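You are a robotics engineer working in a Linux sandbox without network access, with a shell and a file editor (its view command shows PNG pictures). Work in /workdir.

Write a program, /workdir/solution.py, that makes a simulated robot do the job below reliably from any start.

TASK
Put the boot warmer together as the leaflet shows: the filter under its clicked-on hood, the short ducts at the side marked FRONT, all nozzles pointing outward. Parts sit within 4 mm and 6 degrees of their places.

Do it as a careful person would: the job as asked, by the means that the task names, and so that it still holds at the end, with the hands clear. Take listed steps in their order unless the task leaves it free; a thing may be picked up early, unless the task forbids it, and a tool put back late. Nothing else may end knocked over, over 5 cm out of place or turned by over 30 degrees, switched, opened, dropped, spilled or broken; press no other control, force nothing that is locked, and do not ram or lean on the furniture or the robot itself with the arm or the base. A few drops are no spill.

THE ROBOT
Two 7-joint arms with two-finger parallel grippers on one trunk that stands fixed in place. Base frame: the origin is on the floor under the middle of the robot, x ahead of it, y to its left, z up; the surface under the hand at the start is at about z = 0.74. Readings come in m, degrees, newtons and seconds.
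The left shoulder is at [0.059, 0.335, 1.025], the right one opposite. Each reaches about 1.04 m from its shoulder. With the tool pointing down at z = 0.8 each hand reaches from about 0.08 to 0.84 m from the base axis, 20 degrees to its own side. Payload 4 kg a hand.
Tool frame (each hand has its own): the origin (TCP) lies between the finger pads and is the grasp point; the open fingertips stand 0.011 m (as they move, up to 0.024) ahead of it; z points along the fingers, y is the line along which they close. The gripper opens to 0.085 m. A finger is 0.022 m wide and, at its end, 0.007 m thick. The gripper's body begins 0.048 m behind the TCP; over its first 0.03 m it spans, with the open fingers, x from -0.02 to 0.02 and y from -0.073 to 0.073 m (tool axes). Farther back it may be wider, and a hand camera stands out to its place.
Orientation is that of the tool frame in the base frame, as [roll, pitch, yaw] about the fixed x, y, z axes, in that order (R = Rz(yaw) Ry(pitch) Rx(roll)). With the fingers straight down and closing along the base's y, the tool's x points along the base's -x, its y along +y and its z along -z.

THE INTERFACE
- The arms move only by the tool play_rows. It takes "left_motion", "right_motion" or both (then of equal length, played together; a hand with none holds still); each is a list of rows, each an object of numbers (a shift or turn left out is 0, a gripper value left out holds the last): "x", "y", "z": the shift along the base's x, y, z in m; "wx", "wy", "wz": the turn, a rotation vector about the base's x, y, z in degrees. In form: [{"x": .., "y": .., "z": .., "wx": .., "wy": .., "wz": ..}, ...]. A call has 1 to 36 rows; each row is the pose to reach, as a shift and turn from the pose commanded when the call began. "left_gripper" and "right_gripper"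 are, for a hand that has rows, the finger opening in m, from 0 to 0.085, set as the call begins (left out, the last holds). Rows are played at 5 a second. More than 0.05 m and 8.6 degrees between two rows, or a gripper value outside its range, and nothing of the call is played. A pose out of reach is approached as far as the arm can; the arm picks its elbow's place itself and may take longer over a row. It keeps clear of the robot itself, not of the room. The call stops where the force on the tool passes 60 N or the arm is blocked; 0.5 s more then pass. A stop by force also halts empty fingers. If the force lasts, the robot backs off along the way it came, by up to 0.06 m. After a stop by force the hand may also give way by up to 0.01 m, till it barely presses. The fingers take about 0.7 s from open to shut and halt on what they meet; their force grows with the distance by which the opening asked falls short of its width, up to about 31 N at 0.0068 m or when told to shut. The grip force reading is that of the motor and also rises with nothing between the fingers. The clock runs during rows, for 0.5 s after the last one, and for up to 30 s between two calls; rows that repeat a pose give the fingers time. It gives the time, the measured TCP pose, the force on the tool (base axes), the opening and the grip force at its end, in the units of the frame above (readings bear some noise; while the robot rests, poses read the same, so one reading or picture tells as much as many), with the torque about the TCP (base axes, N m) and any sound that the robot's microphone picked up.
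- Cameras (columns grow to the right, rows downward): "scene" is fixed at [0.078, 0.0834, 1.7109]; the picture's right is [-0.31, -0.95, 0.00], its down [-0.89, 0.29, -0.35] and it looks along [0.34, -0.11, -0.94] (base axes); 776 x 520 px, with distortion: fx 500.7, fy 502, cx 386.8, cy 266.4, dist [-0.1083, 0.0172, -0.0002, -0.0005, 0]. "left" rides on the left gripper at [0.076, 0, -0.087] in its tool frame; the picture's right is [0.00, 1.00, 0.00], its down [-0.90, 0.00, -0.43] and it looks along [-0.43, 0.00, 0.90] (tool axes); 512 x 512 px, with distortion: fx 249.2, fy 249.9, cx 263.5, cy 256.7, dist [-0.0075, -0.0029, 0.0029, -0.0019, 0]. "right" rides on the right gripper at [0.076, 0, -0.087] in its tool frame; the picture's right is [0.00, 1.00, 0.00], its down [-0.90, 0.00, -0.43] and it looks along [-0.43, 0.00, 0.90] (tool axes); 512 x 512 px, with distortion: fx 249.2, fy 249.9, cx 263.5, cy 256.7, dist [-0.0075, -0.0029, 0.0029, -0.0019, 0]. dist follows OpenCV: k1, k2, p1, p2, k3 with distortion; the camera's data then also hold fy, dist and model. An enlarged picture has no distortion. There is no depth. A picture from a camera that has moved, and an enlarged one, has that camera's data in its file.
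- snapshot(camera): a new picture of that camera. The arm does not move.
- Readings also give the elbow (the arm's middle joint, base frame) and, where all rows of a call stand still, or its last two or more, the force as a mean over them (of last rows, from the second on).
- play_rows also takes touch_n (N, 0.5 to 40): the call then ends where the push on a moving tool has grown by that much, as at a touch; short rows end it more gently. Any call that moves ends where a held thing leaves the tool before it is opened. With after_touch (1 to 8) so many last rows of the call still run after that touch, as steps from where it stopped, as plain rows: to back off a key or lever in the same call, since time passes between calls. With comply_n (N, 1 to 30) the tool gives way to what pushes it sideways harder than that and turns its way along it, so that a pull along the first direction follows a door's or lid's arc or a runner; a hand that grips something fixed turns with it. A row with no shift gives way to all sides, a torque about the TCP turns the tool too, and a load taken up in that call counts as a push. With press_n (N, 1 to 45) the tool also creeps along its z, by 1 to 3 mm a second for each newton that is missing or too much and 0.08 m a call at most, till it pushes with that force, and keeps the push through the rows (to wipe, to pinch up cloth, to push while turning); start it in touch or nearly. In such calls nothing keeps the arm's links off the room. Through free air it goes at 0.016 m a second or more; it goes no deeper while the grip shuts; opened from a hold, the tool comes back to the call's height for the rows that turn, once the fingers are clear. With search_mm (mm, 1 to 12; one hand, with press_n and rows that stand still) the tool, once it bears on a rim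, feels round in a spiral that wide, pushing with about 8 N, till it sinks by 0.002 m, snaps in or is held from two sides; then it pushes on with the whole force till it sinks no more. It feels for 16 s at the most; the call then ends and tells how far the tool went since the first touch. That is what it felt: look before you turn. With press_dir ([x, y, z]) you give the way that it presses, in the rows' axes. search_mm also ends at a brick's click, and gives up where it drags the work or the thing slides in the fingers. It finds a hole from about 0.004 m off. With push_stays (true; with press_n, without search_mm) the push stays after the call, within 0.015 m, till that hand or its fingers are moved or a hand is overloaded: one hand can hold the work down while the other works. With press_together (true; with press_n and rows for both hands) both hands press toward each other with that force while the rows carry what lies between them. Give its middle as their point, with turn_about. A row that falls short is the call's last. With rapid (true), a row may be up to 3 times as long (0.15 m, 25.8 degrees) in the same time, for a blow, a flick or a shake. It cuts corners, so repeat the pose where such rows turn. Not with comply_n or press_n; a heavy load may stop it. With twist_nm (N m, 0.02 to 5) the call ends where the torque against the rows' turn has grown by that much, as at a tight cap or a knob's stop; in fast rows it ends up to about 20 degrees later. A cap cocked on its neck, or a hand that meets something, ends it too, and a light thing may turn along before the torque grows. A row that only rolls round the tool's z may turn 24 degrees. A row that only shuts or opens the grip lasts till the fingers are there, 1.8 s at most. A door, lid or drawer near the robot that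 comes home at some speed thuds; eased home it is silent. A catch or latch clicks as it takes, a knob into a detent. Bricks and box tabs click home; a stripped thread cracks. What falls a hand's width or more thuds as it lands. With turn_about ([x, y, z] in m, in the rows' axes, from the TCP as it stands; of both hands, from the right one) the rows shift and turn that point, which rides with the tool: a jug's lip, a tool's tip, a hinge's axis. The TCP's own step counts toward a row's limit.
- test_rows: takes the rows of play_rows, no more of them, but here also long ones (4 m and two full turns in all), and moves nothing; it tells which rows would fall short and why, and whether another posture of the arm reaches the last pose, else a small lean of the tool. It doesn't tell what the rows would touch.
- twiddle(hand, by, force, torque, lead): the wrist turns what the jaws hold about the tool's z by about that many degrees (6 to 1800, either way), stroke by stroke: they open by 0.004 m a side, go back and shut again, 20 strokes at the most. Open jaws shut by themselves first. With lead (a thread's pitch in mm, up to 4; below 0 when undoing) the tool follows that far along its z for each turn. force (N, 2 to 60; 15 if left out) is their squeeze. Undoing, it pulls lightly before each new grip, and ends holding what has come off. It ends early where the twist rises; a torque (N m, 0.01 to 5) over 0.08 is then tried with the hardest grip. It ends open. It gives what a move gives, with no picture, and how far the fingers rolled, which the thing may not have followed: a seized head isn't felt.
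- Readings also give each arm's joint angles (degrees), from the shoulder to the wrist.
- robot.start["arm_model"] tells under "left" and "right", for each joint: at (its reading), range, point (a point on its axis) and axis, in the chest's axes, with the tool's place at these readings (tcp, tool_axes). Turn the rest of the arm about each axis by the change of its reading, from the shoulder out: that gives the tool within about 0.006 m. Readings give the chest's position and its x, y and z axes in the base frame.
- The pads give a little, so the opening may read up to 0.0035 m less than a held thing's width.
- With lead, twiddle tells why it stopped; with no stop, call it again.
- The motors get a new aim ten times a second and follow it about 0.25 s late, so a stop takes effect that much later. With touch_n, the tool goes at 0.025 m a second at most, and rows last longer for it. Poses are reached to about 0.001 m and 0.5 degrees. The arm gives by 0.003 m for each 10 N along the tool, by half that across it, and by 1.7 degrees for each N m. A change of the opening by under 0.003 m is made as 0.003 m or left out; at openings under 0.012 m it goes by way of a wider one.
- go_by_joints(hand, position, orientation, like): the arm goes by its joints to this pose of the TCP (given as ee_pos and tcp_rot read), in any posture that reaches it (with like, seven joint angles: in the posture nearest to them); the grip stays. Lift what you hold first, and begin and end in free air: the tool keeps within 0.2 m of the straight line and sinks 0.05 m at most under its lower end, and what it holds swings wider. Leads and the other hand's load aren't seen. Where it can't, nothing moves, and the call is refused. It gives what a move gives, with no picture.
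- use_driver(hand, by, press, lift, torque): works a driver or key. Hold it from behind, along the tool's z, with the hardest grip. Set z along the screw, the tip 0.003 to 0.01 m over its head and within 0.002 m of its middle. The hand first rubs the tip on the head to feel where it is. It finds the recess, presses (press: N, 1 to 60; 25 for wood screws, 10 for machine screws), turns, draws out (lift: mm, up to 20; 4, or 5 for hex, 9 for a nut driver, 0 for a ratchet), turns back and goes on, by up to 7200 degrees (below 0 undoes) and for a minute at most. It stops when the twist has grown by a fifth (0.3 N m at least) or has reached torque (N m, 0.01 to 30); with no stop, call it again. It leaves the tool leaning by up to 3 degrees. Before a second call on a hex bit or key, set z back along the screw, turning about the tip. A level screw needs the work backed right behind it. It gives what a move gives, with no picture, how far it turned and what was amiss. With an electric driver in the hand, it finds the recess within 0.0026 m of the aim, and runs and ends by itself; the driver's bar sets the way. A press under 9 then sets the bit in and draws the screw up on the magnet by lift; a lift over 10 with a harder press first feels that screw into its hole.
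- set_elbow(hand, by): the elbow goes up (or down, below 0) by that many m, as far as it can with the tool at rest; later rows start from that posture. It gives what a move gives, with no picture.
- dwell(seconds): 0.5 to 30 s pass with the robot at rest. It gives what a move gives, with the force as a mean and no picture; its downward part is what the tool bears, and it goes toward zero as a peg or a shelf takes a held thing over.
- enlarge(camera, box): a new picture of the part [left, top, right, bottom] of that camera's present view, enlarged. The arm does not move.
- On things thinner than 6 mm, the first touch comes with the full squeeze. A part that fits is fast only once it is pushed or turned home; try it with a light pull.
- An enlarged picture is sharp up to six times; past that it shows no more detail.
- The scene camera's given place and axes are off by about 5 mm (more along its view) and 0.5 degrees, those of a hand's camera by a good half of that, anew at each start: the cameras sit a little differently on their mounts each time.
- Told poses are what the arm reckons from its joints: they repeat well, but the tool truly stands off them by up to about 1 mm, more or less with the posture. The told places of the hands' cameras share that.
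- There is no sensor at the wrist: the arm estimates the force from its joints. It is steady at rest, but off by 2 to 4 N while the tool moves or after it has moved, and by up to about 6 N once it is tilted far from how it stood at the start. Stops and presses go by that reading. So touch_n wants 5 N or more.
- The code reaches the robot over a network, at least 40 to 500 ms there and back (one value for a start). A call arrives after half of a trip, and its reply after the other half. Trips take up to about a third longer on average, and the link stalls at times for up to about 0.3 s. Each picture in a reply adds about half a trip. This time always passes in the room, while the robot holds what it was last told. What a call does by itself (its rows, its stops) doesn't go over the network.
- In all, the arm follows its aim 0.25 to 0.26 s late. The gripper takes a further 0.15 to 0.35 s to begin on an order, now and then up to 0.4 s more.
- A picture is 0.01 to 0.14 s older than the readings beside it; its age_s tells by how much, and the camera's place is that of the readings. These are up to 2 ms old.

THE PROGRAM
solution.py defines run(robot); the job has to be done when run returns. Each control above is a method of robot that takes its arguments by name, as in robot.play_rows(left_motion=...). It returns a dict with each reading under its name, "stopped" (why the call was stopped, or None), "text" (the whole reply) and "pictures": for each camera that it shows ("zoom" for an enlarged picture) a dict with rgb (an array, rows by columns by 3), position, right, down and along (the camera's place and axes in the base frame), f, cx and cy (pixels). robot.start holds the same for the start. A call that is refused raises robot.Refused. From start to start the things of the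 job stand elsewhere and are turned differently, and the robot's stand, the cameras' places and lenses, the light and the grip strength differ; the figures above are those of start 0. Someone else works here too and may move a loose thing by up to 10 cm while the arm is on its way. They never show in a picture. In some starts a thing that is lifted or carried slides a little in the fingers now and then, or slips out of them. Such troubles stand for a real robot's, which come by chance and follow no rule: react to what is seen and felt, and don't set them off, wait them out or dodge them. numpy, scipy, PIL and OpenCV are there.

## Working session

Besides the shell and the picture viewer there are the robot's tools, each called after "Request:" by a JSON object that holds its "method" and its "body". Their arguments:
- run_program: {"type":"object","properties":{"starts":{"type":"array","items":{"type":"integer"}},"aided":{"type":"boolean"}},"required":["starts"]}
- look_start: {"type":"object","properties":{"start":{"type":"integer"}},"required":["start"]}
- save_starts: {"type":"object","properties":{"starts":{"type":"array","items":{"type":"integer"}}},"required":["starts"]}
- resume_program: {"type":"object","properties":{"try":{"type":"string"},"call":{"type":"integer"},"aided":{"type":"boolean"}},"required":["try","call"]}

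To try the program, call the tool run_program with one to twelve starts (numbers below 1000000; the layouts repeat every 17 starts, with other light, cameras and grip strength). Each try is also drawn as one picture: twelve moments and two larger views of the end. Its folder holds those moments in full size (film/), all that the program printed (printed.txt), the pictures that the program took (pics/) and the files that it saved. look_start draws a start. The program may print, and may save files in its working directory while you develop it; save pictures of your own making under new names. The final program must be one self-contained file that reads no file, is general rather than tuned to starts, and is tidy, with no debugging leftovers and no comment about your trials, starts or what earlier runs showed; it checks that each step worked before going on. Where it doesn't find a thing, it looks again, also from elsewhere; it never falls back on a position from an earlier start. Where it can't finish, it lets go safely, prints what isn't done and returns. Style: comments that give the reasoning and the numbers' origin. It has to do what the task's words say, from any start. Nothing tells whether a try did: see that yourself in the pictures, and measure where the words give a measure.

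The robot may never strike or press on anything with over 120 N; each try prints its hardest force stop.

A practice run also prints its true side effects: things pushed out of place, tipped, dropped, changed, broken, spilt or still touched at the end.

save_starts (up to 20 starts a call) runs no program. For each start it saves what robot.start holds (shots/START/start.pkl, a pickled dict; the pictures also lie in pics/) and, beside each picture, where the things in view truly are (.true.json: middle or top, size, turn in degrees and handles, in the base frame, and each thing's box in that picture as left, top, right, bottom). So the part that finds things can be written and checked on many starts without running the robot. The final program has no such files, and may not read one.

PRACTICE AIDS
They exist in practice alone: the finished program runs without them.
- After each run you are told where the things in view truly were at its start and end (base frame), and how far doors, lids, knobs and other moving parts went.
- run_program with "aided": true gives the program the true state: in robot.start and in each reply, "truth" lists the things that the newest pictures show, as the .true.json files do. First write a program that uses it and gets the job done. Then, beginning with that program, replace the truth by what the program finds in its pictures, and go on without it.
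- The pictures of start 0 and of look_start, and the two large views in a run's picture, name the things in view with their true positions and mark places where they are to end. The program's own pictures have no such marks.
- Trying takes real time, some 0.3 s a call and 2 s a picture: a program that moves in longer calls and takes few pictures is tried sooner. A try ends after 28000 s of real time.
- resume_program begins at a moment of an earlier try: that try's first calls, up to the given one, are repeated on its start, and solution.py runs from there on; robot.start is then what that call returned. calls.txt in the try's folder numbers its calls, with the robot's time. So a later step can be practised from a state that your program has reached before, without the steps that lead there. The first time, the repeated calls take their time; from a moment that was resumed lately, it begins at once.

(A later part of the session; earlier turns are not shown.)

Request:
{"method": "run_program", "body": {"starts": [102,103,105,106,107,108,109,110,111,113,116,117], "aided": true}}

```text
start 102: the program ran to its end; ended at 68 s after 46 calls; force stops 0; side effects: none; picture: runs/009_start102/film.png
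truly, at the start (base frame, m): boot warmer base middle [0.524, 0.057, 0.768], turned -173.0 degrees; long air duct middle [0.55, 0.181, 0.8], turned -88.0 degrees; orange nozzle middle [0.441, 0.187, 0.784], turned -84.0 degrees; long air duct middle [0.518, -0.12, 0.8], turned -124.0 degrees; orange nozzle middle [0.456, -0.111, 0.784], turned -176.0 degrees; short air duct middle [0.56, 0.283, 0.773], turned -102.0 degrees; orange nozzle middle [0.34, 0.197, 0.784], turned -67.0 degrees; short air duct middle [0.61, -0.128, 0.773], turned -94.0 degrees; orange nozzle middle [0.403, -0.194, 0.784], turned -104.0 degrees; charcoal filter middle [0.354, 0.127, 0.765], turned -59.0 degrees; filter hood middle [0.365, -0.034, 0.75], turned -158.0 degrees; silver stud middle [0.359, -0.335, 0.762], turned -90.0 degrees; red heel stud middle [0.359, -0.38, 0.765], turned -90.0 degrees; short stud block middle [0.359, -0.38, 0.749], turned -90.0 degrees; yellow toe cleat middle [0.359, -0.425, 0.762], turned -90.0 degrees; boot warmer leaflet middle [0.788, 0.0, 0.873], turned -82.0 degrees
truly, at the end (base frame, m): boot warmer base middle [0.524, 0.057, 0.768], turned -173.0 degrees; long air duct middle [0.55, 0.181, 0.8], turned -88.0 degrees; orange nozzle middle [0.441, 0.187, 0.784], turned -84.0 degrees; long air duct middle [0.518, -0.12, 0.8], turned -124.0 degrees; orange nozzle middle [0.456, -0.111, 0.784], turned -176.0 degrees; short air duct middle [0.56, 0.283, 0.773], turned -102.0 degrees; orange nozzle middle [0.34, 0.197, 0.784], turned -67.0 degrees; short air duct middle [0.61, -0.128, 0.773], turned -94.0 degrees; orange nozzle middle [0.403, -0.194, 0.784], turned -104.0 degrees; charcoal filter middle [0.354, 0.127, 0.765], turned -59.0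 degrees; filter hood middle [0.365, -0.034, 0.75], turned -158.0 degrees; silver stud middle [0.359, -0.542, 0.762], turned -90.0 degrees; yellow toe cleat middle [0.359, -0.425, 0.762], turned -90.0 degrees; red heel stud middle [0.359, -0.38, 0.765], turned -90.0 degrees; long stud block middle [0.359, -0.61, 0.749], turned -90.0 degrees; short stud block middle [0.359, -0.38, 0.749], turned -90.0 degrees

start 103: the program ran to its end; ended at 67 s after 46 calls; force stops 0; side effects: none; picture: runs/009_start103/film.png
truly, at the start (base frame, m): boot warmer base middle [0.467, 0.01, 0.768], turned -88.0 degrees; long air duct middle [0.516, 0.168, 0.8], turned -109.0 degrees; orange nozzle middle [0.407, 0.157, 0.784], turned -111.0 degrees; long air duct middle [0.58, -0.148, 0.8], turned 96.0 degrees; orange nozzle middle [0.485, -0.162, 0.784], turned -72.0 degrees; short air duct middle [0.403, 0.233, 0.773], turned -87.0 degrees; orange nozzle middle [0.305, 0.202, 0.784], turned -58.0 degrees; short air duct middle [0.537, -0.283, 0.773], turned -73.0 degrees; orange nozzle middle [0.382, -0.262, 0.784], turned -114.0 degrees; charcoal filter middle [0.285, 0.09, 0.765], turned 158.0 degrees; filter hood middle [0.279, -0.038, 0.75], turned -42.0 degrees; boot warmer leaflet middle [0.746, -0.08, 0.873], turned -87.0 degrees; silver stud middle [0.309, -0.385, 0.762], turned -90.0 degrees; red heel stud middle [0.309, -0.43, 0.765], turned -90.0 degrees; short stud block middle [0.309, -0.43, 0.749], turned -90.0 degrees
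truly, at the end (base frame, m): boot warmer base middle [0.467, 0.01, 0.768], turned -88.0 degrees; long air duct middle [0.516, 0.168, 0.8], turned -109.0 degrees; orange nozzle middle [0.407, 0.157, 0.784], turned -111.0 degrees; long air duct middle [0.58, -0.148, 0.8], turned 96.0 degrees; orange nozzle middle [0.485, -0.162, 0.784], turned -72.0 degrees; short air duct middle [0.403, 0.233, 0.773], turned -87.0 degrees; orange nozzle middle [0.305, 0.202, 0.784], turned -58.0 degrees; short air duct middle [0.537, -0.283, 0.773], turned -73.0 degrees; orange nozzle middle [0.382, -0.262, 0.784], turned -114.0 degrees; charcoal filter middle [0.285, 0.09, 0.765], turned 158.0 degrees; filter hood middle [0.279, -0.038, 0.75], turned -42.0 degrees; yellow toe cleat middle [0.309, -0.475, 0.762], turned -90.0 degrees; silver stud middle [0.309, -0.593, 0.762], turned -90.0 degrees; red heel stud middle [0.309, -0.43, 0.765], turned -90.0 degrees; silver stud middle [0.309, -0.385, 0.762], turned -90.0 degrees; short stud block middle [0.309, -0.43, 0.749], turned -90.0 degrees

start 105: the program ran to its end; ended at 80 s after 47 calls; force stops 0; side effects: none; picture: runs/009_start105/film.png
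truly, at the start (base frame, m): boot warmer base middle [0.555, 0.026, 0.768], turned -96.0 degrees; long air duct middle [0.569, 0.202, 0.8], turned -112.0 degrees; orange nozzle middle [0.361, 0.198, 0.784], turned 119.0 degrees; long air duct middle [0.534, -0.133, 0.8], turned -115.0 degrees; orange nozzle middle [0.412, -0.133, 0.784], turned -91.0 degrees; short air duct middle [0.676, 0.286, 0.773], turned -10.0 degrees; orange nozzle middle [0.482, 0.286, 0.784], turned -88.0 degrees; short air duct middle [0.656, -0.138, 0.773], turned -83.0 degrees; orange nozzle middle [0.449, -0.232, 0.784], turned -69.0 degrees; charcoal filter middle [0.418, 0.121, 0.765], turned 43.0 degrees; filter hood middle [0.33, 0.015, 0.75], turned -76.0 degrees; boot warmer leaflet middle [0.795, -0.027, 0.873], turned -89.0 degrees; silver stud middle [0.359, -0.335, 0.762], turned -90.0 degrees; red heel stud middle [0.359, -0.38, 0.765], turned -90.0 degrees; short stud block middle [0.359, -0.38, 0.749], turned -90.0 degrees; yellow toe cleat middle [0.359, -0.425, 0.762], turned -90.0 degrees
truly, at the end (base frame, m): boot warmer base middle [0.555, 0.026, 0.768], turned -96.0 degrees; long air duct middle [0.569, 0.202, 0.8], turned -112.0 degrees; orange nozzle middle [0.361, 0.198, 0.784], turned 119.0 degrees; long air duct middle [0.534, -0.133, 0.8], turned -115.0 degrees; orange nozzle middle [0.412, -0.133, 0.784], turned -91.0 degrees; short air duct middle [0.676, 0.286, 0.773], turned -10.0 degrees; orange nozzle middle [0.482, 0.286, 0.784], turned -88.0 degrees; short air duct middle [0.656, -0.138, 0.773], turned -83.0 degrees; orange nozzle middle [0.449, -0.232, 0.784], turned -69.0 degrees; charcoal filter middle [0.418, 0.121, 0.765], turned 43.0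 degrees; filter hood middle [0.33, 0.015, 0.75], turned -76.0 degrees; silver stud middle [0.359, -0.542, 0.762], turned -90.0 degrees; yellow toe cleat middle [0.359, -0.425, 0.762], turned -90.0 degrees; red heel stud middle [0.359, -0.38, 0.765], turned -90.0 degrees; long stud block middle [0.359, -0.61, 0.749], turned -90.0 degrees; short stud block middle [0.359, -0.38, 0.749], turned -90.0 degrees

start 106: the program ran to its end; ended at 78 s after 45 calls; force stops 0; side effects: none; picture: runs/009_start106/film.png
truly, at the start (base frame, m): boot warmer base middle [0.548, -0.091, 0.768], turned 95.0 degrees; long air duct middle [0.575, 0.07, 0.8], turned -53.0 degrees; orange nozzle middle [0.45, 0.089, 0.784], turned 92.0 degrees; long air duct middle [0.603, -0.253, 0.8], turned -124.0 degrees; orange nozzle middle [0.422, -0.284, 0.784], turned 84.0 degrees; short air duct middle [0.541, 0.141, 0.773], turned -66.0 degrees; orange nozzle middle [0.332, 0.08, 0.784], turned -60.0 degrees; short air duct middle [0.589, -0.357, 0.773], turned 140.0 degrees; orange nozzle middle [0.318, -0.286, 0.784], turned -64.0 degrees; charcoal filter middle [0.353, 0.001, 0.765], turned -77.0 degrees; filter hood middle [0.385, -0.108, 0.75], turned -124.0 degrees; silver stud middle [0.359, -0.485, 0.762], turned -90.0 degrees; boot warmer leaflet middle [0.769, -0.118, 0.873], turned -85.0 degrees; red heel stud middle [0.359, -0.53, 0.765], turned -90.0 degrees; short stud block middle [0.359, -0.53, 0.749], turned -90.0 degrees; yellow toe cleat middle [0.359, -0.575, 0.762], turned -90.0 degrees
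truly, at the end (base frame, m): boot warmer base middle [0.548, -0.091, 0.768], turned 95.0 degrees; long air duct middle [0.575, 0.07, 0.8], turned -53.0 degrees; orange nozzle middle [0.45, 0.089, 0.784], turned 92.0 degrees; long air duct middle [0.603, -0.253, 0.8], turned -124.0 degrees; orange nozzle middle [0.422, -0.284, 0.784], turned 84.0 degrees; short air duct middle [0.541, 0.141, 0.773], turned -66.0 degrees; orange nozzle middle [0.332, 0.08, 0.784], turned -60.0 degrees; short air duct middle [0.589, -0.357, 0.773], turned 140.0 degrees; orange nozzle middle [0.318, -0.286, 0.784], turned -64.0 degrees; charcoal filter middle [0.353, 0.001, 0.765], turned -77.0 degrees; filter hood middle [0.385, -0.108, 0.75], turned -124.0 degrees; red heel stud middle [0.359, -0.53, 0.765], turned -90.0 degrees; silver stud middle [0.359, -0.485, 0.762], turned -90.0 degrees; yellow toe cleat middle [0.359, -0.575, 0.762], turned -90.0 degrees; short stud block middle [0.359, -0.53, 0.749], turned -90.0 degrees; silver stud middle [0.359, -0.692, 0.762], turned -90.0 degrees

start 107: the program ran to its end; ended at 68 s after 47 calls; force stops 0; side effects: none; picture: runs/009_start107/film.png
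truly, at the start (base frame, m): boot warmer base middle [0.64, 0.091, 0.768], turned -44.0 degrees; long air duct middle [0.595, 0.26, 0.8], turned -25.0 degrees; orange nozzle middle [0.404, 0.039, 0.784], turned -55.0 degrees; long air duct middle [0.806, -0.019, 0.8], turned -89.0 degrees; orange nozzle middle [0.648, -0.146, 0.784], turned -34.0 degrees; short air duct middle [0.421, 0.189, 0.773], turned -66.0 degrees; orange nozzle middle [0.344, 0.138, 0.784], turned -15.0 degrees; short air duct middle [0.87, -0.094, 0.773], turned 141.0 degrees; orange nozzle middle [0.743, -0.194, 0.784], turned -36.0 degrees; charcoal filter middle [0.496, -0.062, 0.765], turned 98.0 degrees; filter hood middle [0.55, -0.137, 0.75], turned -4.0 degrees; boot warmer leaflet middle [0.871, 0.156, 0.873], turned -45.0 degrees
truly, at the end (base frame, m): boot warmer base middle [0.64, 0.091, 0.768], turned -44.0 degrees; long air duct middle [0.595, 0.26, 0.8], turned -25.0 degrees; orange nozzle middle [0.404, 0.039, 0.784], turned -55.0 degrees; long air duct middle [0.806, -0.019, 0.8], turned -89.0 degrees; orange nozzle middle [0.648, -0.146, 0.784], turned -34.0 degrees; short air duct middle [0.421, 0.189, 0.773], turned -66.0 degrees; orange nozzle middle [0.344, 0.138, 0.784], turned -15.0 degrees; short air duct middle [0.87, -0.094, 0.773], turned 141.0 degrees; orange nozzle middle [0.743, -0.194, 0.784], turned -36.0 degrees; charcoal filter middle [0.496, -0.062, 0.765], turned 98.0 degrees; filter hood middle [0.55, -0.137, 0.75], turned -4.0 degrees

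start 108: the program ran to its end; ended at 70 s after 47 calls; force stops 0; side effects: none; picture: runs/009_start108/film.png
truly, at the start (base frame, m): boot warmer base middle [0.519, -0.109, 0.768], turned -86.0 degrees; long air duct middle [0.478, 0.042, 0.8], turned -130.0 degrees; orange nozzle middle [0.38, -0.007, 0.784], turned -113.0 degrees; long air duct middle [0.541, -0.26, 0.8], turned -71.0 degrees; orange nozzle middle [0.421, -0.27, 0.784], turned -77.0 degrees; short air duct middle [0.445, 0.145, 0.773], turned -21.0 degrees; orange nozzle middle [0.348, 0.13, 0.784], turned -113.0 degrees; short air duct middle [0.553, -0.385, 0.773], turned -159.0 degrees; orange nozzle middle [0.323, -0.305, 0.784], turned -121.0 degrees; charcoal filter middle [0.276, 0.047, 0.765], turned -95.0 degrees; filter hood middle [0.258, -0.117, 0.75], turned -71.0 degrees; silver stud middle [0.309, -0.485, 0.762], turned -90.0 degrees; red heel stud middle [0.309, -0.53, 0.765], turned -90.0 degrees; short stud block middle [0.309, -0.53, 0.749], turned -90.0 degrees; yellow toe cleat middle [0.309, -0.575, 0.762], turned -90.0 degrees; boot warmer leaflet middle [0.74, -0.167, 0.873], turned -94.0 degrees
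truly, at the end (base frame, m): boot warmer base middle [0.519, -0.109, 0.768], turned -86.0 degrees; long air duct middle [0.478, 0.042, 0.8], turned -130.0 degrees; orange nozzle middle [0.38, -0.007, 0.784], turned -113.0 degrees; long air duct middle [0.541, -0.26, 0.8], turned -71.0 degrees; orange nozzle middle [0.421, -0.27, 0.784], turned -77.0 degrees; short air duct middle [0.445, 0.145, 0.773], turned -21.0 degrees; orange nozzle middle [0.348, 0.13, 0.784], turned -113.0 degrees; short air duct middle [0.553, -0.385, 0.773], turned -159.0 degrees; orange nozzle middle [0.323, -0.305, 0.784], turned -121.0 degrees; charcoal filter middle [0.276, 0.047, 0.765], turned -95.0 degrees; filter hood middle [0.258, -0.117, 0.75], turned -71.0 degrees; red heel stud middle [0.309, -0.53, 0.765], turned -90.0 degrees; silver stud middle [0.309, -0.485, 0.762], turned -90.0 degrees; yellow toe cleat middle [0.309, -0.575, 0.762], turned -90.0 degrees; short stud block middle [0.309, -0.53, 0.749], turned -90.0 degrees; silver stud middle [0.309, -0.692, 0.762], turned -90.0 degrees

start 109: the program ran to its end; ended at 64 s after 47 calls; force stops 0; side effects: none; picture: runs/009_start109/film.png
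truly, at the start (base frame, m): boot warmer base middle [0.563, 0.115, 0.768], turned -100.0 degrees; long air duct middle [0.604, 0.272, 0.8], turned 96.0 degrees; orange nozzle middle [0.427, 0.275, 0.784], turned -79.0 degrees; long air duct middle [0.625, -0.055, 0.8], turned -102.0 degrees; orange nozzle middle [0.422, -0.032, 0.784], turned -86.0 degrees; short air duct middle [0.593, 0.338, 0.773], turned -90.0 degrees; orange nozzle middle [0.415, 0.36, 0.784], turned -100.0 degrees; short air duct middle [0.53, -0.135, 0.773], turned -82.0 degrees; orange nozzle middle [0.431, -0.136, 0.784], turned -103.0 degrees; charcoal filter middle [0.371, 0.086, 0.765], turned 103.0 degrees; filter hood middle [0.527, -0.036, 0.75], turned -79.0 degrees; silver stud middle [0.409, -0.285, 0.762], turned -90.0 degrees; red heel stud middle [0.409, -0.33, 0.765], turned -90.0 degrees; short stud block middle [0.409, -0.33, 0.749], turned -90.0 degrees; yellow toe cleat middle [0.409, -0.375, 0.762], turned -90.0 degrees
truly, at the end (base frame, m): boot warmer base middle [0.563, 0.115, 0.768], turned -100.0 degrees; long air duct middle [0.604, 0.272, 0.8], turned 96.0 degrees; orange nozzle middle [0.427, 0.275, 0.784], turned -79.0 degrees; long air duct middle [0.625, -0.055, 0.8], turned -102.0 degrees; orange nozzle middle [0.422, -0.032, 0.784], turned -86.0 degrees; short air duct middle [0.593, 0.338, 0.773], turned -90.0 degrees; orange nozzle middle [0.415, 0.36, 0.784], turned -100.0 degrees; short air duct middle [0.53, -0.135, 0.773], turned -82.0 degrees; orange nozzle middle [0.431, -0.136, 0.784], turned -103.0 degrees; charcoal filter middle [0.371, 0.086, 0.765], turned 103.0 degrees; filter hood middle [0.527, -0.036, 0.75], turned -79.0 degrees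; silver stud middle [0.409, -0.492, 0.762], turned -90.0 degrees; long stud block middle [0.409, -0.56, 0.749], turned -90.0 degrees; yellow toe cleat middle [0.409, -0.375, 0.762], turned -90.0 degrees; red heel stud middle [0.409, -0.33, 0.765], turned -90.0 degrees; short stud block middle [0.409, -0.33, 0.749], turned -90.0 degrees

start 110: the program ran to its end; ended at 66 s after 46 calls; force stops 0; side effects: none; picture: runs/009_start110/film.png
truly, at the start (base frame, m): boot warmer base middle [0.527, -0.114, 0.768], turned -96.0 degrees; long air duct middle [0.522, 0.04, 0.8], turned -175.0 degrees; orange nozzle middle [0.364, 0.068, 0.784], turned -72.0 degrees; long air duct middle [0.569, -0.265, 0.8], turned 125.0 degrees; orange nozzle middle [0.446, -0.282, 0.784], turned -90.0 degrees; short air duct middle [0.558, 0.161, 0.773], turned -77.0 degrees; orange nozzle middle [0.343, 0.14, 0.784], turned -118.0 degrees; short air duct middle [0.594, -0.359, 0.773], turned -86.0 degrees; orange nozzle middle [0.483, -0.409, 0.784], turned -69.0 degrees; charcoal filter middle [0.329, -0.08, 0.765], turned -67.0 degrees; filter hood middle [0.363, -0.286, 0.75], turned 41.0 degrees; silver stud middle [0.359, -0.485, 0.762], turned -90.0 degrees; red heel stud middle [0.359, -0.53, 0.765], turned -90.0 degrees; boot warmer leaflet middle [0.741, -0.196, 0.873], turned -92.0 degrees; short stud block middle [0.359, -0.53, 0.749], turned -90.0 degrees; yellow toe cleat middle [0.359, -0.575, 0.762], turned -90.0 degrees
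truly, at the end (base frame, m): boot warmer base middle [0.527, -0.114, 0.768], turned -96.0 degrees; long air duct middle [0.522, 0.04, 0.8], turned -175.0 degrees; orange nozzle middle [0.364, 0.068, 0.784], turned -72.0 degrees; long air duct middle [0.569, -0.265, 0.8], turned 125.0 degrees; orange nozzle middle [0.446, -0.282, 0.784], turned -90.0 degrees; short air duct middle [0.558, 0.161, 0.773], turned -77.0 degrees; orange nozzle middle [0.343, 0.14, 0.784], turned -118.0 degrees; short air duct middle [0.594, -0.359, 0.773], turned -86.0 degrees; orange nozzle middle [0.483, -0.409, 0.784], turned -69.0 degrees; charcoal filter middle [0.329, -0.08, 0.765], turned -67.0 degrees; filter hood middle [0.363, -0.286, 0.75], turned 41.0 degrees; red heel stud middle [0.359, -0.53, 0.765], turned -90.0 degrees; silver stud middle [0.359, -0.485, 0.762], turned -90.0 degrees; yellow toe cleat middle [0.359, -0.575, 0.762], turned -90.0 degrees; short stud block middle [0.359, -0.53, 0.749], turned -90.0 degrees; silver stud middle [0.359, -0.693, 0.762], turned -90.0 degrees

start 111: the program ran to its end; ended at 63 s after 46 calls; force stops 0; side effects: none; picture: runs/009_start111/film.png
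truly, at the start (base frame, m): boot warmer base middle [0.633, 0.077, 0.768], turned -60.0 degrees; long air duct middle [0.572, 0.269, 0.8], turned -49.0 degrees; orange nozzle middle [0.399, 0.065, 0.784], turned -50.0 degrees; long air duct middle [0.732, -0.048, 0.8], turned -117.0 degrees; orange nozzle middle [0.634, -0.175, 0.784], turned -37.0 degrees; short air duct middle [0.489, 0.231, 0.773], turned -43.0 degrees; orange nozzle middle [0.422, 0.185, 0.784], turned -91.0 degrees; short air duct middle [0.868, -0.099, 0.773], turned -7.0 degrees; orange nozzle middle [0.77, -0.208, 0.784], turned -39.0 degrees; charcoal filter middle [0.467, 0.002, 0.765], turned 16.0 degrees; filter hood middle [0.511, -0.051, 0.75], turned -63.0 degrees; silver stud middle [0.774, -0.337, 0.762], turned -45.0 degrees
truly, at the end (base frame, m): boot warmer base middle [0.633, 0.077, 0.768], turned -60.0 degrees; long air duct middle [0.572, 0.269, 0.8], turned -49.0 degrees; orange nozzle middle [0.399, 0.065, 0.784], turned -50.0 degrees; long air duct middle [0.732, -0.048, 0.8], turned -117.0 degrees; orange nozzle middle [0.634, -0.175, 0.784], turned -37.0 degrees; short air duct middle [0.489, 0.231, 0.773], turned -43.0 degrees; orange nozzle middle [0.422, 0.185, 0.784], turned -91.0 degrees; short air duct middle [0.868, -0.099, 0.773], turned -7.0 degrees; orange nozzle middle [0.77, -0.208, 0.784], turned -39.0 degrees; charcoal filter middle [0.467, 0.002, 0.765], turned 16.0 degrees; filter hood middle [0.511, -0.051, 0.75], turned -63.0 degrees

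start 113: the program ran to its end; ended at 66 s after 45 calls; force stops 0; side effects: none; picture: runs/009_start113/film.png
truly, at the start (base frame, m): boot warmer base middle [0.611, 0.055, 0.768], turned -47.0 degrees; long air duct middle [0.507, 0.191, 0.8], turned -24.0 degrees; orange nozzle middle [0.415, 0.065, 0.784], turned -96.0 degrees; long air duct middle [0.738, -0.045, 0.8], turned -75.0 degrees; orange nozzle middle [0.698, -0.101, 0.784], turned 36.0 degrees; short air duct middle [0.448, 0.226, 0.773], turned -48.0 degrees; orange nozzle middle [0.395, 0.165, 0.784], turned -60.0 degrees; short air duct middle [0.828, -0.126, 0.773], turned -36.0 degrees; orange nozzle middle [0.751, -0.197, 0.784], turned -86.0 degrees; charcoal filter middle [0.49, -0.052, 0.765], turned -10.0 degrees; filter hood middle [0.632, -0.169, 0.75], turned 15.0 degrees
truly, at the end (base frame, m): boot warmer base middle [0.611, 0.055, 0.768], turned -47.0 degrees; long air duct middle [0.507, 0.191, 0.8], turned -24.0 degrees; orange nozzle middle [0.415, 0.065, 0.784], turned -96.0 degrees; long air duct middle [0.738, -0.045, 0.8], turned -75.0 degrees; orange nozzle middle [0.698, -0.101, 0.784], turned 36.0 degrees; short air duct middle [0.448, 0.226, 0.773], turned -48.0 degrees; orange nozzle middle [0.395, 0.165, 0.784], turned -60.0 degrees; short air duct middle [0.828, -0.126, 0.773], turned -36.0 degrees; orange nozzle middle [0.751, -0.197, 0.784], turned -86.0 degrees; charcoal filter middle [0.49, -0.052, 0.765], turned -10.0 degrees; filter hood middle [0.632, -0.169, 0.75], turned 15.0 degrees

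start 116: the program ran to its end; ended at 64 s after 46 calls; force stops 0; side effects: none; picture: runs/009_start116/film.png
truly, at the start (base frame, m): boot warmer base middle [0.596, 0.073, 0.768], turned 134.0 degrees; long air duct middle [0.663, 0.182, 0.8], turned -77.0 degrees; orange nozzle middle [0.448, 0.174, 0.784], turned -76.0 degrees; long air duct middle [0.764, -0.035, 0.8], turned 165.0 degrees; orange nozzle middle [0.693, -0.076, 0.784], turned -147.0 degrees; short air duct middle [0.542, 0.29, 0.773], turned -29.0 degrees; orange nozzle middle [0.343, 0.034, 0.784], turned -27.0 degrees; short air duct middle [0.829, -0.077, 0.773], turned -23.0 degrees; orange nozzle middle [0.557, -0.196, 0.784], turned -83.0 degrees; charcoal filter middle [0.467, -0.111, 0.765], turned -9.0 degrees; filter hood middle [0.468, -0.007, 0.75], turned -61.0 degrees; silver stud middle [0.774, -0.337, 0.762], turned -45.0 degrees; boot warmer leaflet middle [0.77, 0.29, 0.873], turned -44.0 degrees
truly, at the end (base frame, m): boot warmer base middle [0.596, 0.073, 0.768], turned 134.0 degrees; long air duct middle [0.663, 0.182, 0.8], turned -77.0 degrees; orange nozzle middle [0.448, 0.174, 0.784], turned -76.0 degrees; long air duct middle [0.764, -0.035, 0.8], turned 165.0 degrees; orange nozzle middle [0.693, -0.076, 0.784], turned -147.0 degrees; short air duct middle [0.542, 0.29, 0.773], turned -29.0 degrees; orange nozzle middle [0.343, 0.034, 0.784], turned -27.0 degrees; short air duct middle [0.829, -0.077, 0.773], turned -23.0 degrees; orange nozzle middle [0.557, -0.196, 0.784], turned -83.0 degrees; charcoal filter middle [0.467, -0.111, 0.765], turned -9.0 degrees; filter hood middle [0.468, -0.007, 0.75], turned -61.0 degrees

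start 117: the program ran to its end; ended at 62 s after 47 calls; force stops 0; side effects: none; picture: runs/009_start117/film.png
truly, at the start (base frame, m): boot warmer base middle [0.493, 0.019, 0.768], turned -98.0 degrees; long air duct middle [0.546, 0.18, 0.8], turned -55.0 degrees; orange nozzle middle [0.397, 0.165, 0.784], turned -88.0 degrees; long air duct middle [0.526, -0.155, 0.8], turned 153.0 degrees; orange nozzle middle [0.331, -0.163, 0.784], turned -35.0 degrees; short air duct middle [0.447, 0.224, 0.773], turned -110.0 degrees; orange nozzle middle [0.276, 0.239, 0.784], turned 40.0 degrees; short air duct middle [0.449, -0.29, 0.773], turned 152.0 degrees; orange nozzle middle [0.316, -0.26, 0.784], turned -101.0 degrees; charcoal filter middle [0.346, 0.079, 0.765], turned 122.0 degrees; filter hood middle [0.34, 0.007, 0.75], turned 106.0 degrees; silver stud middle [0.309, -0.385, 0.762], turned -90.0 degrees; boot warmer leaflet middle [0.718, 0.047, 0.873], turned -84.0 degrees; red heel stud middle [0.309, -0.43, 0.765], turned -90.0 degrees; short stud block middle [0.309, -0.43, 0.749], turned -90.0 degrees; yellow toe cleat middle [0.309, -0.475, 0.762], turned -90.0 degrees
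truly, at the end (base frame, m): boot warmer base middle [0.493, 0.019, 0.768], turned -98.0 degrees; long air duct middle [0.546, 0.18, 0.8], turned -55.0 degrees; orange nozzle middle [0.397, 0.165, 0.784], turned -88.0 degrees; long air duct middle [0.526, -0.155, 0.8], turned 153.0 degrees; orange nozzle middle [0.331, -0.163, 0.784], turned -35.0 degrees; short air duct middle [0.447, 0.224, 0.773], turned -110.0 degrees; orange nozzle middle [0.276, 0.239, 0.784], turned 40.0 degrees; short air duct middle [0.449, -0.29, 0.773], turned 152.0 degrees; orange nozzle middle [0.316, -0.26, 0.784], turned -101.0 degrees; charcoal filter middle [0.346, 0.079, 0.765], turned 122.0 degrees; filter hood middle [0.34, 0.007, 0.75], turned 106.0 degrees; yellow toe cleat middle [0.309, -0.475, 0.762], turned -90.0 degrees; silver stud middle [0.309, -0.592, 0.762], turned -90.0 degrees; red heel stud middle [0.309, -0.43, 0.765], turned -90.0 degrees; silver stud middle [0.309, -0.385, 0.762], turned -90.0 degrees; short stud block middle [0.309, -0.43, 0.749], turned -90.0 degrees
```

```bash
cd /workdir && ls && ls dev runs && cat dev/base0.py && cat dev/collect.py && cat dev/mont.py dev/rect.py dev/geo.py
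```

```text
dev
pics
runs
shots
solution.py
start0
dev:
base0.py
cal2_left.npy
cal2_right.npy
collect.py
fitbase.py
geo.py
mont.py
rect.py

runs:
002_start2
003_start2
004_start2
005_start2
006_start2
007_start2
008_start0
008_start5
009_start102
009_start103
009_start105
009_start106
009_start107
009_start108
009_start109
009_start110
009_start111
009_start113
009_start116
009_start117
import numpy as np, pickle, time
from scipy.spatial.transform import Rotation as Rot
def rpy(r): return Rot.from_euler('xyz', r, degrees=True).as_matrix()
def Rz(a): return Rot.from_euler('z', a, degrees=True).as_matrix()
def down(yaw, tilt=0):
    # tool x points to heading yaw
    return Rz(yaw) @ Rot.from_euler('y', tilt, degrees=True).as_matrix() @ np.diag([1.,-1,-1])
class Dev:
    def __init__(s, robot):
        s.robot=robot; s.r=robot.start; s.log=[]
    def pose(s,h): return np.array(s.r[h+'_ee_pos']), rpy(s.r[h+'_tcp_rot'])
    def move(s,h,p,R=None,grip=None,step=0.04,turn=8,spin=None,**kw):
        p0,R0=s.pose(h)
        if R is None: R=R0
        d=np.array(p)-p0; w=Rot.from_matrix(R@R0.T).as_rotvec(degrees=True)
        n=int(max(1,np.ceil(np.linalg.norm(d)/step),np.ceil(np.linalg.norm(w)/turn)))
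        rows=[dict(zip(['x','y','z','wx','wy','wz'],map(float,np.r_[d,w]*(i+1)/n))) for i in range(n)]
        a={h+'_motion':rows}
        if grip is not None: a[h+'_gripper']=grip
        s.r=s.robot.play_rows(**a,**kw)
        return s.r
    def zoom(s,h,P,half,tag):
        pic=s.r['pictures'].get(h) if h in s.r.get('pictures',{}) else s.robot.snapshot(camera=h)['pictures'][h]
        v=np.array(P)-pic['position']; z=v@pic['along']
        u=pic['cx']+pic['f']*(v@pic['right'])/z; w=pic['cy']+pic['f']*(v@pic['down'])/z; k=half*pic['f']/z
        box=[int(max(0,u-k)),int(max(0,w-k)),int(min(511,u+k)),int(min(511,w+k))]
        r=s.robot.enlarge(camera=h,box=box)
        s.log.append(dict(tag=tag,hand=h,pic=r['pictures']['zoom'],wide=pic,pose=s.pose(h),truth=s.r.get('truth')))
    def save(s,name='log.pkl'): pickle.dump(s.log,open(name,'wb'))
CAM_T=np.array([0.076,0,-0.087]); CAM_A=np.array([-0.43,0,0.903])
def look_pose(P,yaw,tilt,dist,up=0.0):
    R=down(yaw,tilt); a=R@CAM_A
    c=np.array(P)-a*dist+R@np.array([-0.9,0,-0.43])*up
    return c-R@CAM_T,R
def torpy(R): return [float(a) for a in Rot.from_matrix(R).as_euler('xyz',degrees=True)]
def wrap(a): return (a+180)%360-180
SH={'left':np.array([0.06,0.335]),'right':np.array([0.06,-0.335])}
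def j7(h,p,yaw):
    v=np.array(p[:2])-SH[h]; return wrap(np.degrees(np.arctan2(v[1],v[0]))-yaw)
def fly(d,h,p,yaw,grip=None):
    p0,R0=d.pose(h); y0=np.degrees(np.arctan2(R0[1,0],R0[0,0]))
    cur=d.r[h+'_joint angles'][6]*(1 if h=='left' else -1)
    a=j7(h,p0,y0); a+=360*round((cur-a)/360)
    b=j7(h,p,yaw); dy=wrap(yaw-y0); dy+=360*round((-(b-a)-dy)/360)
    n=int(np.ceil(abs(dy)/170+1e-6))
    for i in range(n):
        d.move(h,p0+(np.array(p)-p0)*(i+1)/n,down(y0+dy*(i+1)/n),grip=grip)
    d.move(h,p,down(yaw))
def show(d,h,tag):
    r=d.r; print(tag,r['t'],r[h+'_ee_pos'],r[h+'_tcp_rot'],'F',r[h+'_contact_force'],'gap',r[h+'_finger_gap'],r[h+'_finger_force'],r[h+'_joint angles'][6],r['stopped'],[l for l in r['text'].split('\n') if not l.startswith(('left','right','t:','chest'))])
def truth(d,name):
    r=d.robot.snapshot(camera='scene'); print('   truth',[(t['centre'],t['yaw'],t['tilt'],t['foot_top_z']) for t in r['truth'] if name in t['name']])
import numpy as np, pickle, time
from scipy.spatial.transform import Rotation as Rot
def rpy(r): return Rot.from_euler('xyz', r, degrees=True).as_matrix()
def Rz(a): return Rot.from_euler('z', a, degrees=True).as_matrix()
def down(yaw, tilt=0):
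    # tool x points to heading yaw
    return Rz(yaw) @ Rot.from_euler('y', tilt, degrees=True).as_matrix() @ np.diag([1.,-1,-1])
class Dev:
    def __init__(s, robot):
        s.robot=robot; s.r=robot.start; s.log=[]
    def pose(s,h): return np.array(s.r[h+'_ee_pos']), rpy(s.r[h+'_tcp_rot'])
    def move(s,h,p,R=None,grip=None,step=0.04,turn=8,spin=None,**kw):
        p0,R0=s.pose(h)
        if R is None: R=R0
        d=np.array(p)-p0; w=Rot.from_matrix(R@R0.T).as_rotvec(degrees=True)
        n=int(max(1,np.ceil(np.linalg.norm(d)/step),np.ceil(np.linalg.norm(w)/turn)))
        rows=[dict(zip(['x','y','z','wx','wy','wz'],map(float,np.r_[d,w]*(i+1)/n))) for i in range(n)]
        a={h+'_motion':rows}
        if grip is not None: a[h+'_gripper']=grip
        s.r=s.robot.play_rows(**a,**kw)
        return s.r
    def zoom(s,h,P,half,tag):
        pic=s.r['pictures'].get(h) if h in s.r.get('pictures',{}) else s.robot.snapshot(camera=h)['pictures'][h]
        v=np.array(P)-pic['position']; z=v@pic['along']
        u=pic['cx']+pic['f']*(v@pic['right'])/z; w=pic['cy']+pic['f']*(v@pic['down'])/z; k=half*pic['f']/z
        box=[int(max(0,u-k)),int(max(0,w-k)),int(min(511,u+k)),int(min(511,w+k))]
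        r=s.robot.enlarge(camera=h,box=box)
        s.log.append(dict(tag=tag,hand=h,pic=r['pictures']['zoom'],wide=pic,pose=s.pose(h),truth=s.r.get('truth')))
    def save(s,name='log.pkl'): pickle.dump(s.log,open(name,'wb'))
CAM_T=np.array([0.076,0,-0.087]); CAM_A=np.array([-0.43,0,0.903])
def look_pose(P,yaw,tilt,dist,up=0.0):
    R=down(yaw,tilt); a=R@CAM_A
    c=np.array(P)-a*dist+R@np.array([-0.9,0,-0.43])*up
    return c-R@CAM_T,R
def torpy(R): return [float(a) for a in Rot.from_matrix(R).as_euler('xyz',degrees=True)]
def wrap(a): return (a+180)%360-180
SH={'left':np.array([0.06,0.335]),'right':np.array([0.06,-0.335])}
def j7(h,p,yaw):
    v=np.array(p[:2])-SH[h]; return wrap(np.degrees(np.arctan2(v[1],v[0]))-yaw)
def fly(d,h,p,yaw,grip=None):
    p0,R0=d.pose(h); y0=np.degrees(np.arctan2(R0[1,0],R0[0,0]))
    cur=d.r[h+'_joint angles'][6]*(1 if h=='left' else -1)
    a=j7(h,p0,y0); a+=360*round((cur-a)/360)
    b=j7(h,p,yaw); dy=wrap(yaw-y0); dy+=360*round((-(b-a)-dy)/360)
    n=int(np.ceil(abs(dy)/170+1e-6))
    for i in range(n):
        d.move(h,p0+(np.array(p)-p0)*(i+1)/n,down(y0+dy*(i+1)/n),grip=grip)
    d.move(h,p,down(yaw))
def show(d,h,tag):
    r=d.r; print(tag,r['t'],r[h+'_ee_pos'],r[h+'_tcp_rot'],'F',r[h+'_contact_force'],'gap',r[h+'_finger_gap'],r[h+'_finger_force'],r[h+'_joint angles'][6],r['stopped'],[l for l in r['text'].split('\n') if not l.startswith(('left','right','t:','chest'))])
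def truth(d,name):
    r=d.robot.snapshot(camera='scene'); print('   truth',[(t['centre'],t['yaw'],t['tilt'],t['foot_top_z']) for t in r['truth'] if name in t['name']])
def run(robot):
    d=Dev(robot); out=[]; truth={}
    def shot(cam,box,tag):
        r=robot.enlarge(camera=cam,box=box)
        out.append(dict(tag=tag,cam=cam,pic=r['pictures']['zoom'],r={k:v for k,v in d.r.items() if k not in('pictures','truth','text','arm_model')},truth=r.get('truth')))
    def box(pic,pts,pad=0):
        v=np.array(pts)-pic['position']; z=v@pic['along']
        u=pic['cx']+pic['f']*(v@pic['right'])/z; w=pic['cy']+pic['f']*(v@pic['down'])/z
        H,W=pic['rgb'].shape[:2]
        return [int(max(0,u.min())),int(max(0,w.min())),int(min(W,u.max())),int(min(H,w.max()))]
    def campic(h):
        p0=np.array(robot.start[h+'_ee_pos']); R0=rpy(robot.start[h+'_tcp_rot']); p,R=d.pose(h); q=dict(robot.start['pictures'][h]); M=R@R0.T
        q['position']=p+M@(q['position']-p0)
        for k in('right','down','along'): q[k]=M@q[k]
        return q
    B=[t for t in robot.start['truth'] if t['name']=='boot warmer base'][0]; B=np.array(B['centre'][:2]+[0.796])
    park={'left':[0.28,0.52,1.12],'right':[0.28,-0.52,1.12]}
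    for h,s in (('right',-1),('left',1)):
        fly(d,h,park[h],-90*s); 

    shot('scene',box(robot.start['pictures']['scene'],[[x,y,0.78] for x in(0.2,0.9) for y in(-0.45,0.45)]),'scene')
    for h,s in (('right',-1),('left',1)):
        for off,hd,tilt,z in (([-0.15,0.14],205,12,1.08),([-0.07,0.03],-10,0,1.06),([0.02,0.19],80,5,1.08)):
            c=B[:2]+np.array(off)*[1,s]; e=c-SH[h]; c=SH[h]+e*min(1,0.61/np.linalg.norm(e))
            p=[c[0],c[1],z]; yaw=hd*s
            fly(d,h,p,yaw); d.move(h,p,down(yaw,tilt)); d.r=robot.play_rows(**{h+'_motion':[{}]*2})
            shot(h,[0,0,512,512],'survey')
            shot(h,box(campic(h),[B+[x,y,0] for x in(-.11,.11) for y in(-.11,.11)]),'cal')
        fly(d,h,park[h],-90*s)
    pickle.dump(out,open('survey.pkl','wb'))
import sys, glob
from PIL import Image, ImageDraw
def mont(files, cols, size, out='/tmp/m.png', gain=1.0):
    rows=(len(files)+cols-1)//cols
    W=Image.new('RGB',(size*cols,size*rows))
    for k,f in enumerate(files):
        im=Image.open(f).convert('RGB'); im.thumbnail((size,size)) if max(im.size)>size else None
        if gain!=1: im=im.point(lambda v:min(255,int(255*(v/255)**(1/gain))))
        ImageDraw.Draw(im).text((3,3),f.split('/')[-1],fill=(255,255,0))
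        W.paste(im,((k%cols)*size,(k//cols)*size))
    W.save(out)
if __name__=='__main__':
    mont(sys.argv[4:],int(sys.argv[1]),int(sys.argv[2]),gain=float(sys.argv[3]))
import numpy as np, cv2, pickle
def proj(pic,P):
    v=np.asarray(P)-pic['position']; z=v@pic['along']
    x=(v@pic['right'])/z; y=(v@pic['down'])/z
    if 'dist' in pic:
        k1,k2,p1,p2,k3=pic['dist']; r=x*x+y*y; s=1+k1*r+k2*r*r+k3*r**3
        x,y=x*s+2*p1*x*y+p2*(r+2*x*x), y*s+p1*(r+2*y*y)+2*p2*x*y
    return np.stack([pic['cx']+pic['f']*x, pic['cy']+pic.get('fy',pic['f'])*y],-1)
def rectify(pic,O,U,V,ur,vr,ppm,gain=1.5,grid=10):
    us=np.arange(ur[0],ur[1],1/ppm); vs=np.arange(vr[1],vr[0],-1/ppm)
    uu,vv=np.meshgrid(us,vs)
    P=np.asarray(O)+uu[...,None]*1e-3*np.asarray(U)+vv[...,None]*1e-3*np.asarray(V)
    m=proj(pic,P).astype(np.float32)
    im=cv2.remap(pic['rgb'],m[...,0],m[...,1],cv2.INTER_CUBIC)
    im=(255*(im/255.)**(1/gain)).astype(np.uint8); ov=im.copy()
    for u in range(int(np.ceil(ur[0]/grid))*grid,int(ur[1]),grid):
        x=int(round((u-ur[0])*ppm)); cv2.line(ov,(x,0),(x,len(vs)),(0,255,255) if u%(5*grid) else (255,255,0),1)
        if u%(2*grid)==0: cv2.putText(im,str(u),(x-8,10),0,0.35,(255,255,255),1); cv2.putText(ov,str(u),(x-8,10),0,0.35,(255,255,255),1)
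    for v in range(int(np.ceil(vr[0]/grid))*grid,int(vr[1]),grid):
        y=int(round((vr[1]-v)*ppm)); cv2.line(ov,(0,y),(len(us),y),(0,255,255) if v%(5*grid) else (255,255,0),1)
        if v%(2*grid)==0: cv2.putText(im,str(v),(0,y+3),0,0.35,(255,255,255),1); cv2.putText(ov,str(v),(0,y+3),0,0.35,(255,255,255),1)
    return cv2.addWeighted(im,0.7,ov,0.3,0)
def save(im,f='/tmp/m.png'): cv2.imwrite(f,im[...,::-1])
# offline geometry fitting on straight segments
import numpy as np, cv2, pickle
from scipy.spatial.transform import Rotation as Rot
from scipy.optimize import least_squares
from scipy.ndimage import map_coordinates, gaussian_filter
from rect import *
def corr(pic,c):
    R=np.stack([pic['right'],pic['down'],pic['along']],1)
    q=dict(pic); q['position']=pic['position']+R@(np.asarray(c[:3])*1e-3)
    u,s,vt=np.linalg.svd(R); R=u@vt@Rot.from_rotvec(c[3:6],degrees=True).as_matrix()
    q['right'],q['down'],q['along']=R.T
    return q
def findedge(img,uv,n,rng):
    s=np.arange(-rng,rng+.01,0.5); t=np.stack([-n[:,1],n[:,0]],1)
    pr=0
    for k in (-2,0,2):
        P=uv[:,None]+s[None,:,None]*n[:,None]+k*t[:,None]
        pr=pr+np.stack([map_coordinates(img[...,c],[P[...,1],P[...,0]],order=1,mode='nearest') for c in range(3)],-1)/3
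    g=np.linalg.norm(pr[:,2:]-pr[:,:-2],axis=2); s=s[1:-1]
    i=np.clip(np.argmax(g*np.exp(-.5*(s/rng)**2),1),1,len(s)-2); r=np.arange(len(i))
    a,b,c=g[r,i-1],g[r,i],g[r,i+1]
    return s[i]+0.5*np.clip(0.5*(a-c)/np.minimum(a-2*b+c,-1e-6),-1,1), b
def rectseg(cx,cy,hx,hy,z,n=10):
    P=[];T=[]
    for s in np.linspace(-.75,.75,n):
        for e in (-1,1):
            P+= [[cx+s*hx,cy+e*hy,z],[cx+e*hx,cy+s*hy,z]]; T+=[[1,0,0],[0,1,0]]
    return np.array(P,float),np.array(T,float)
```

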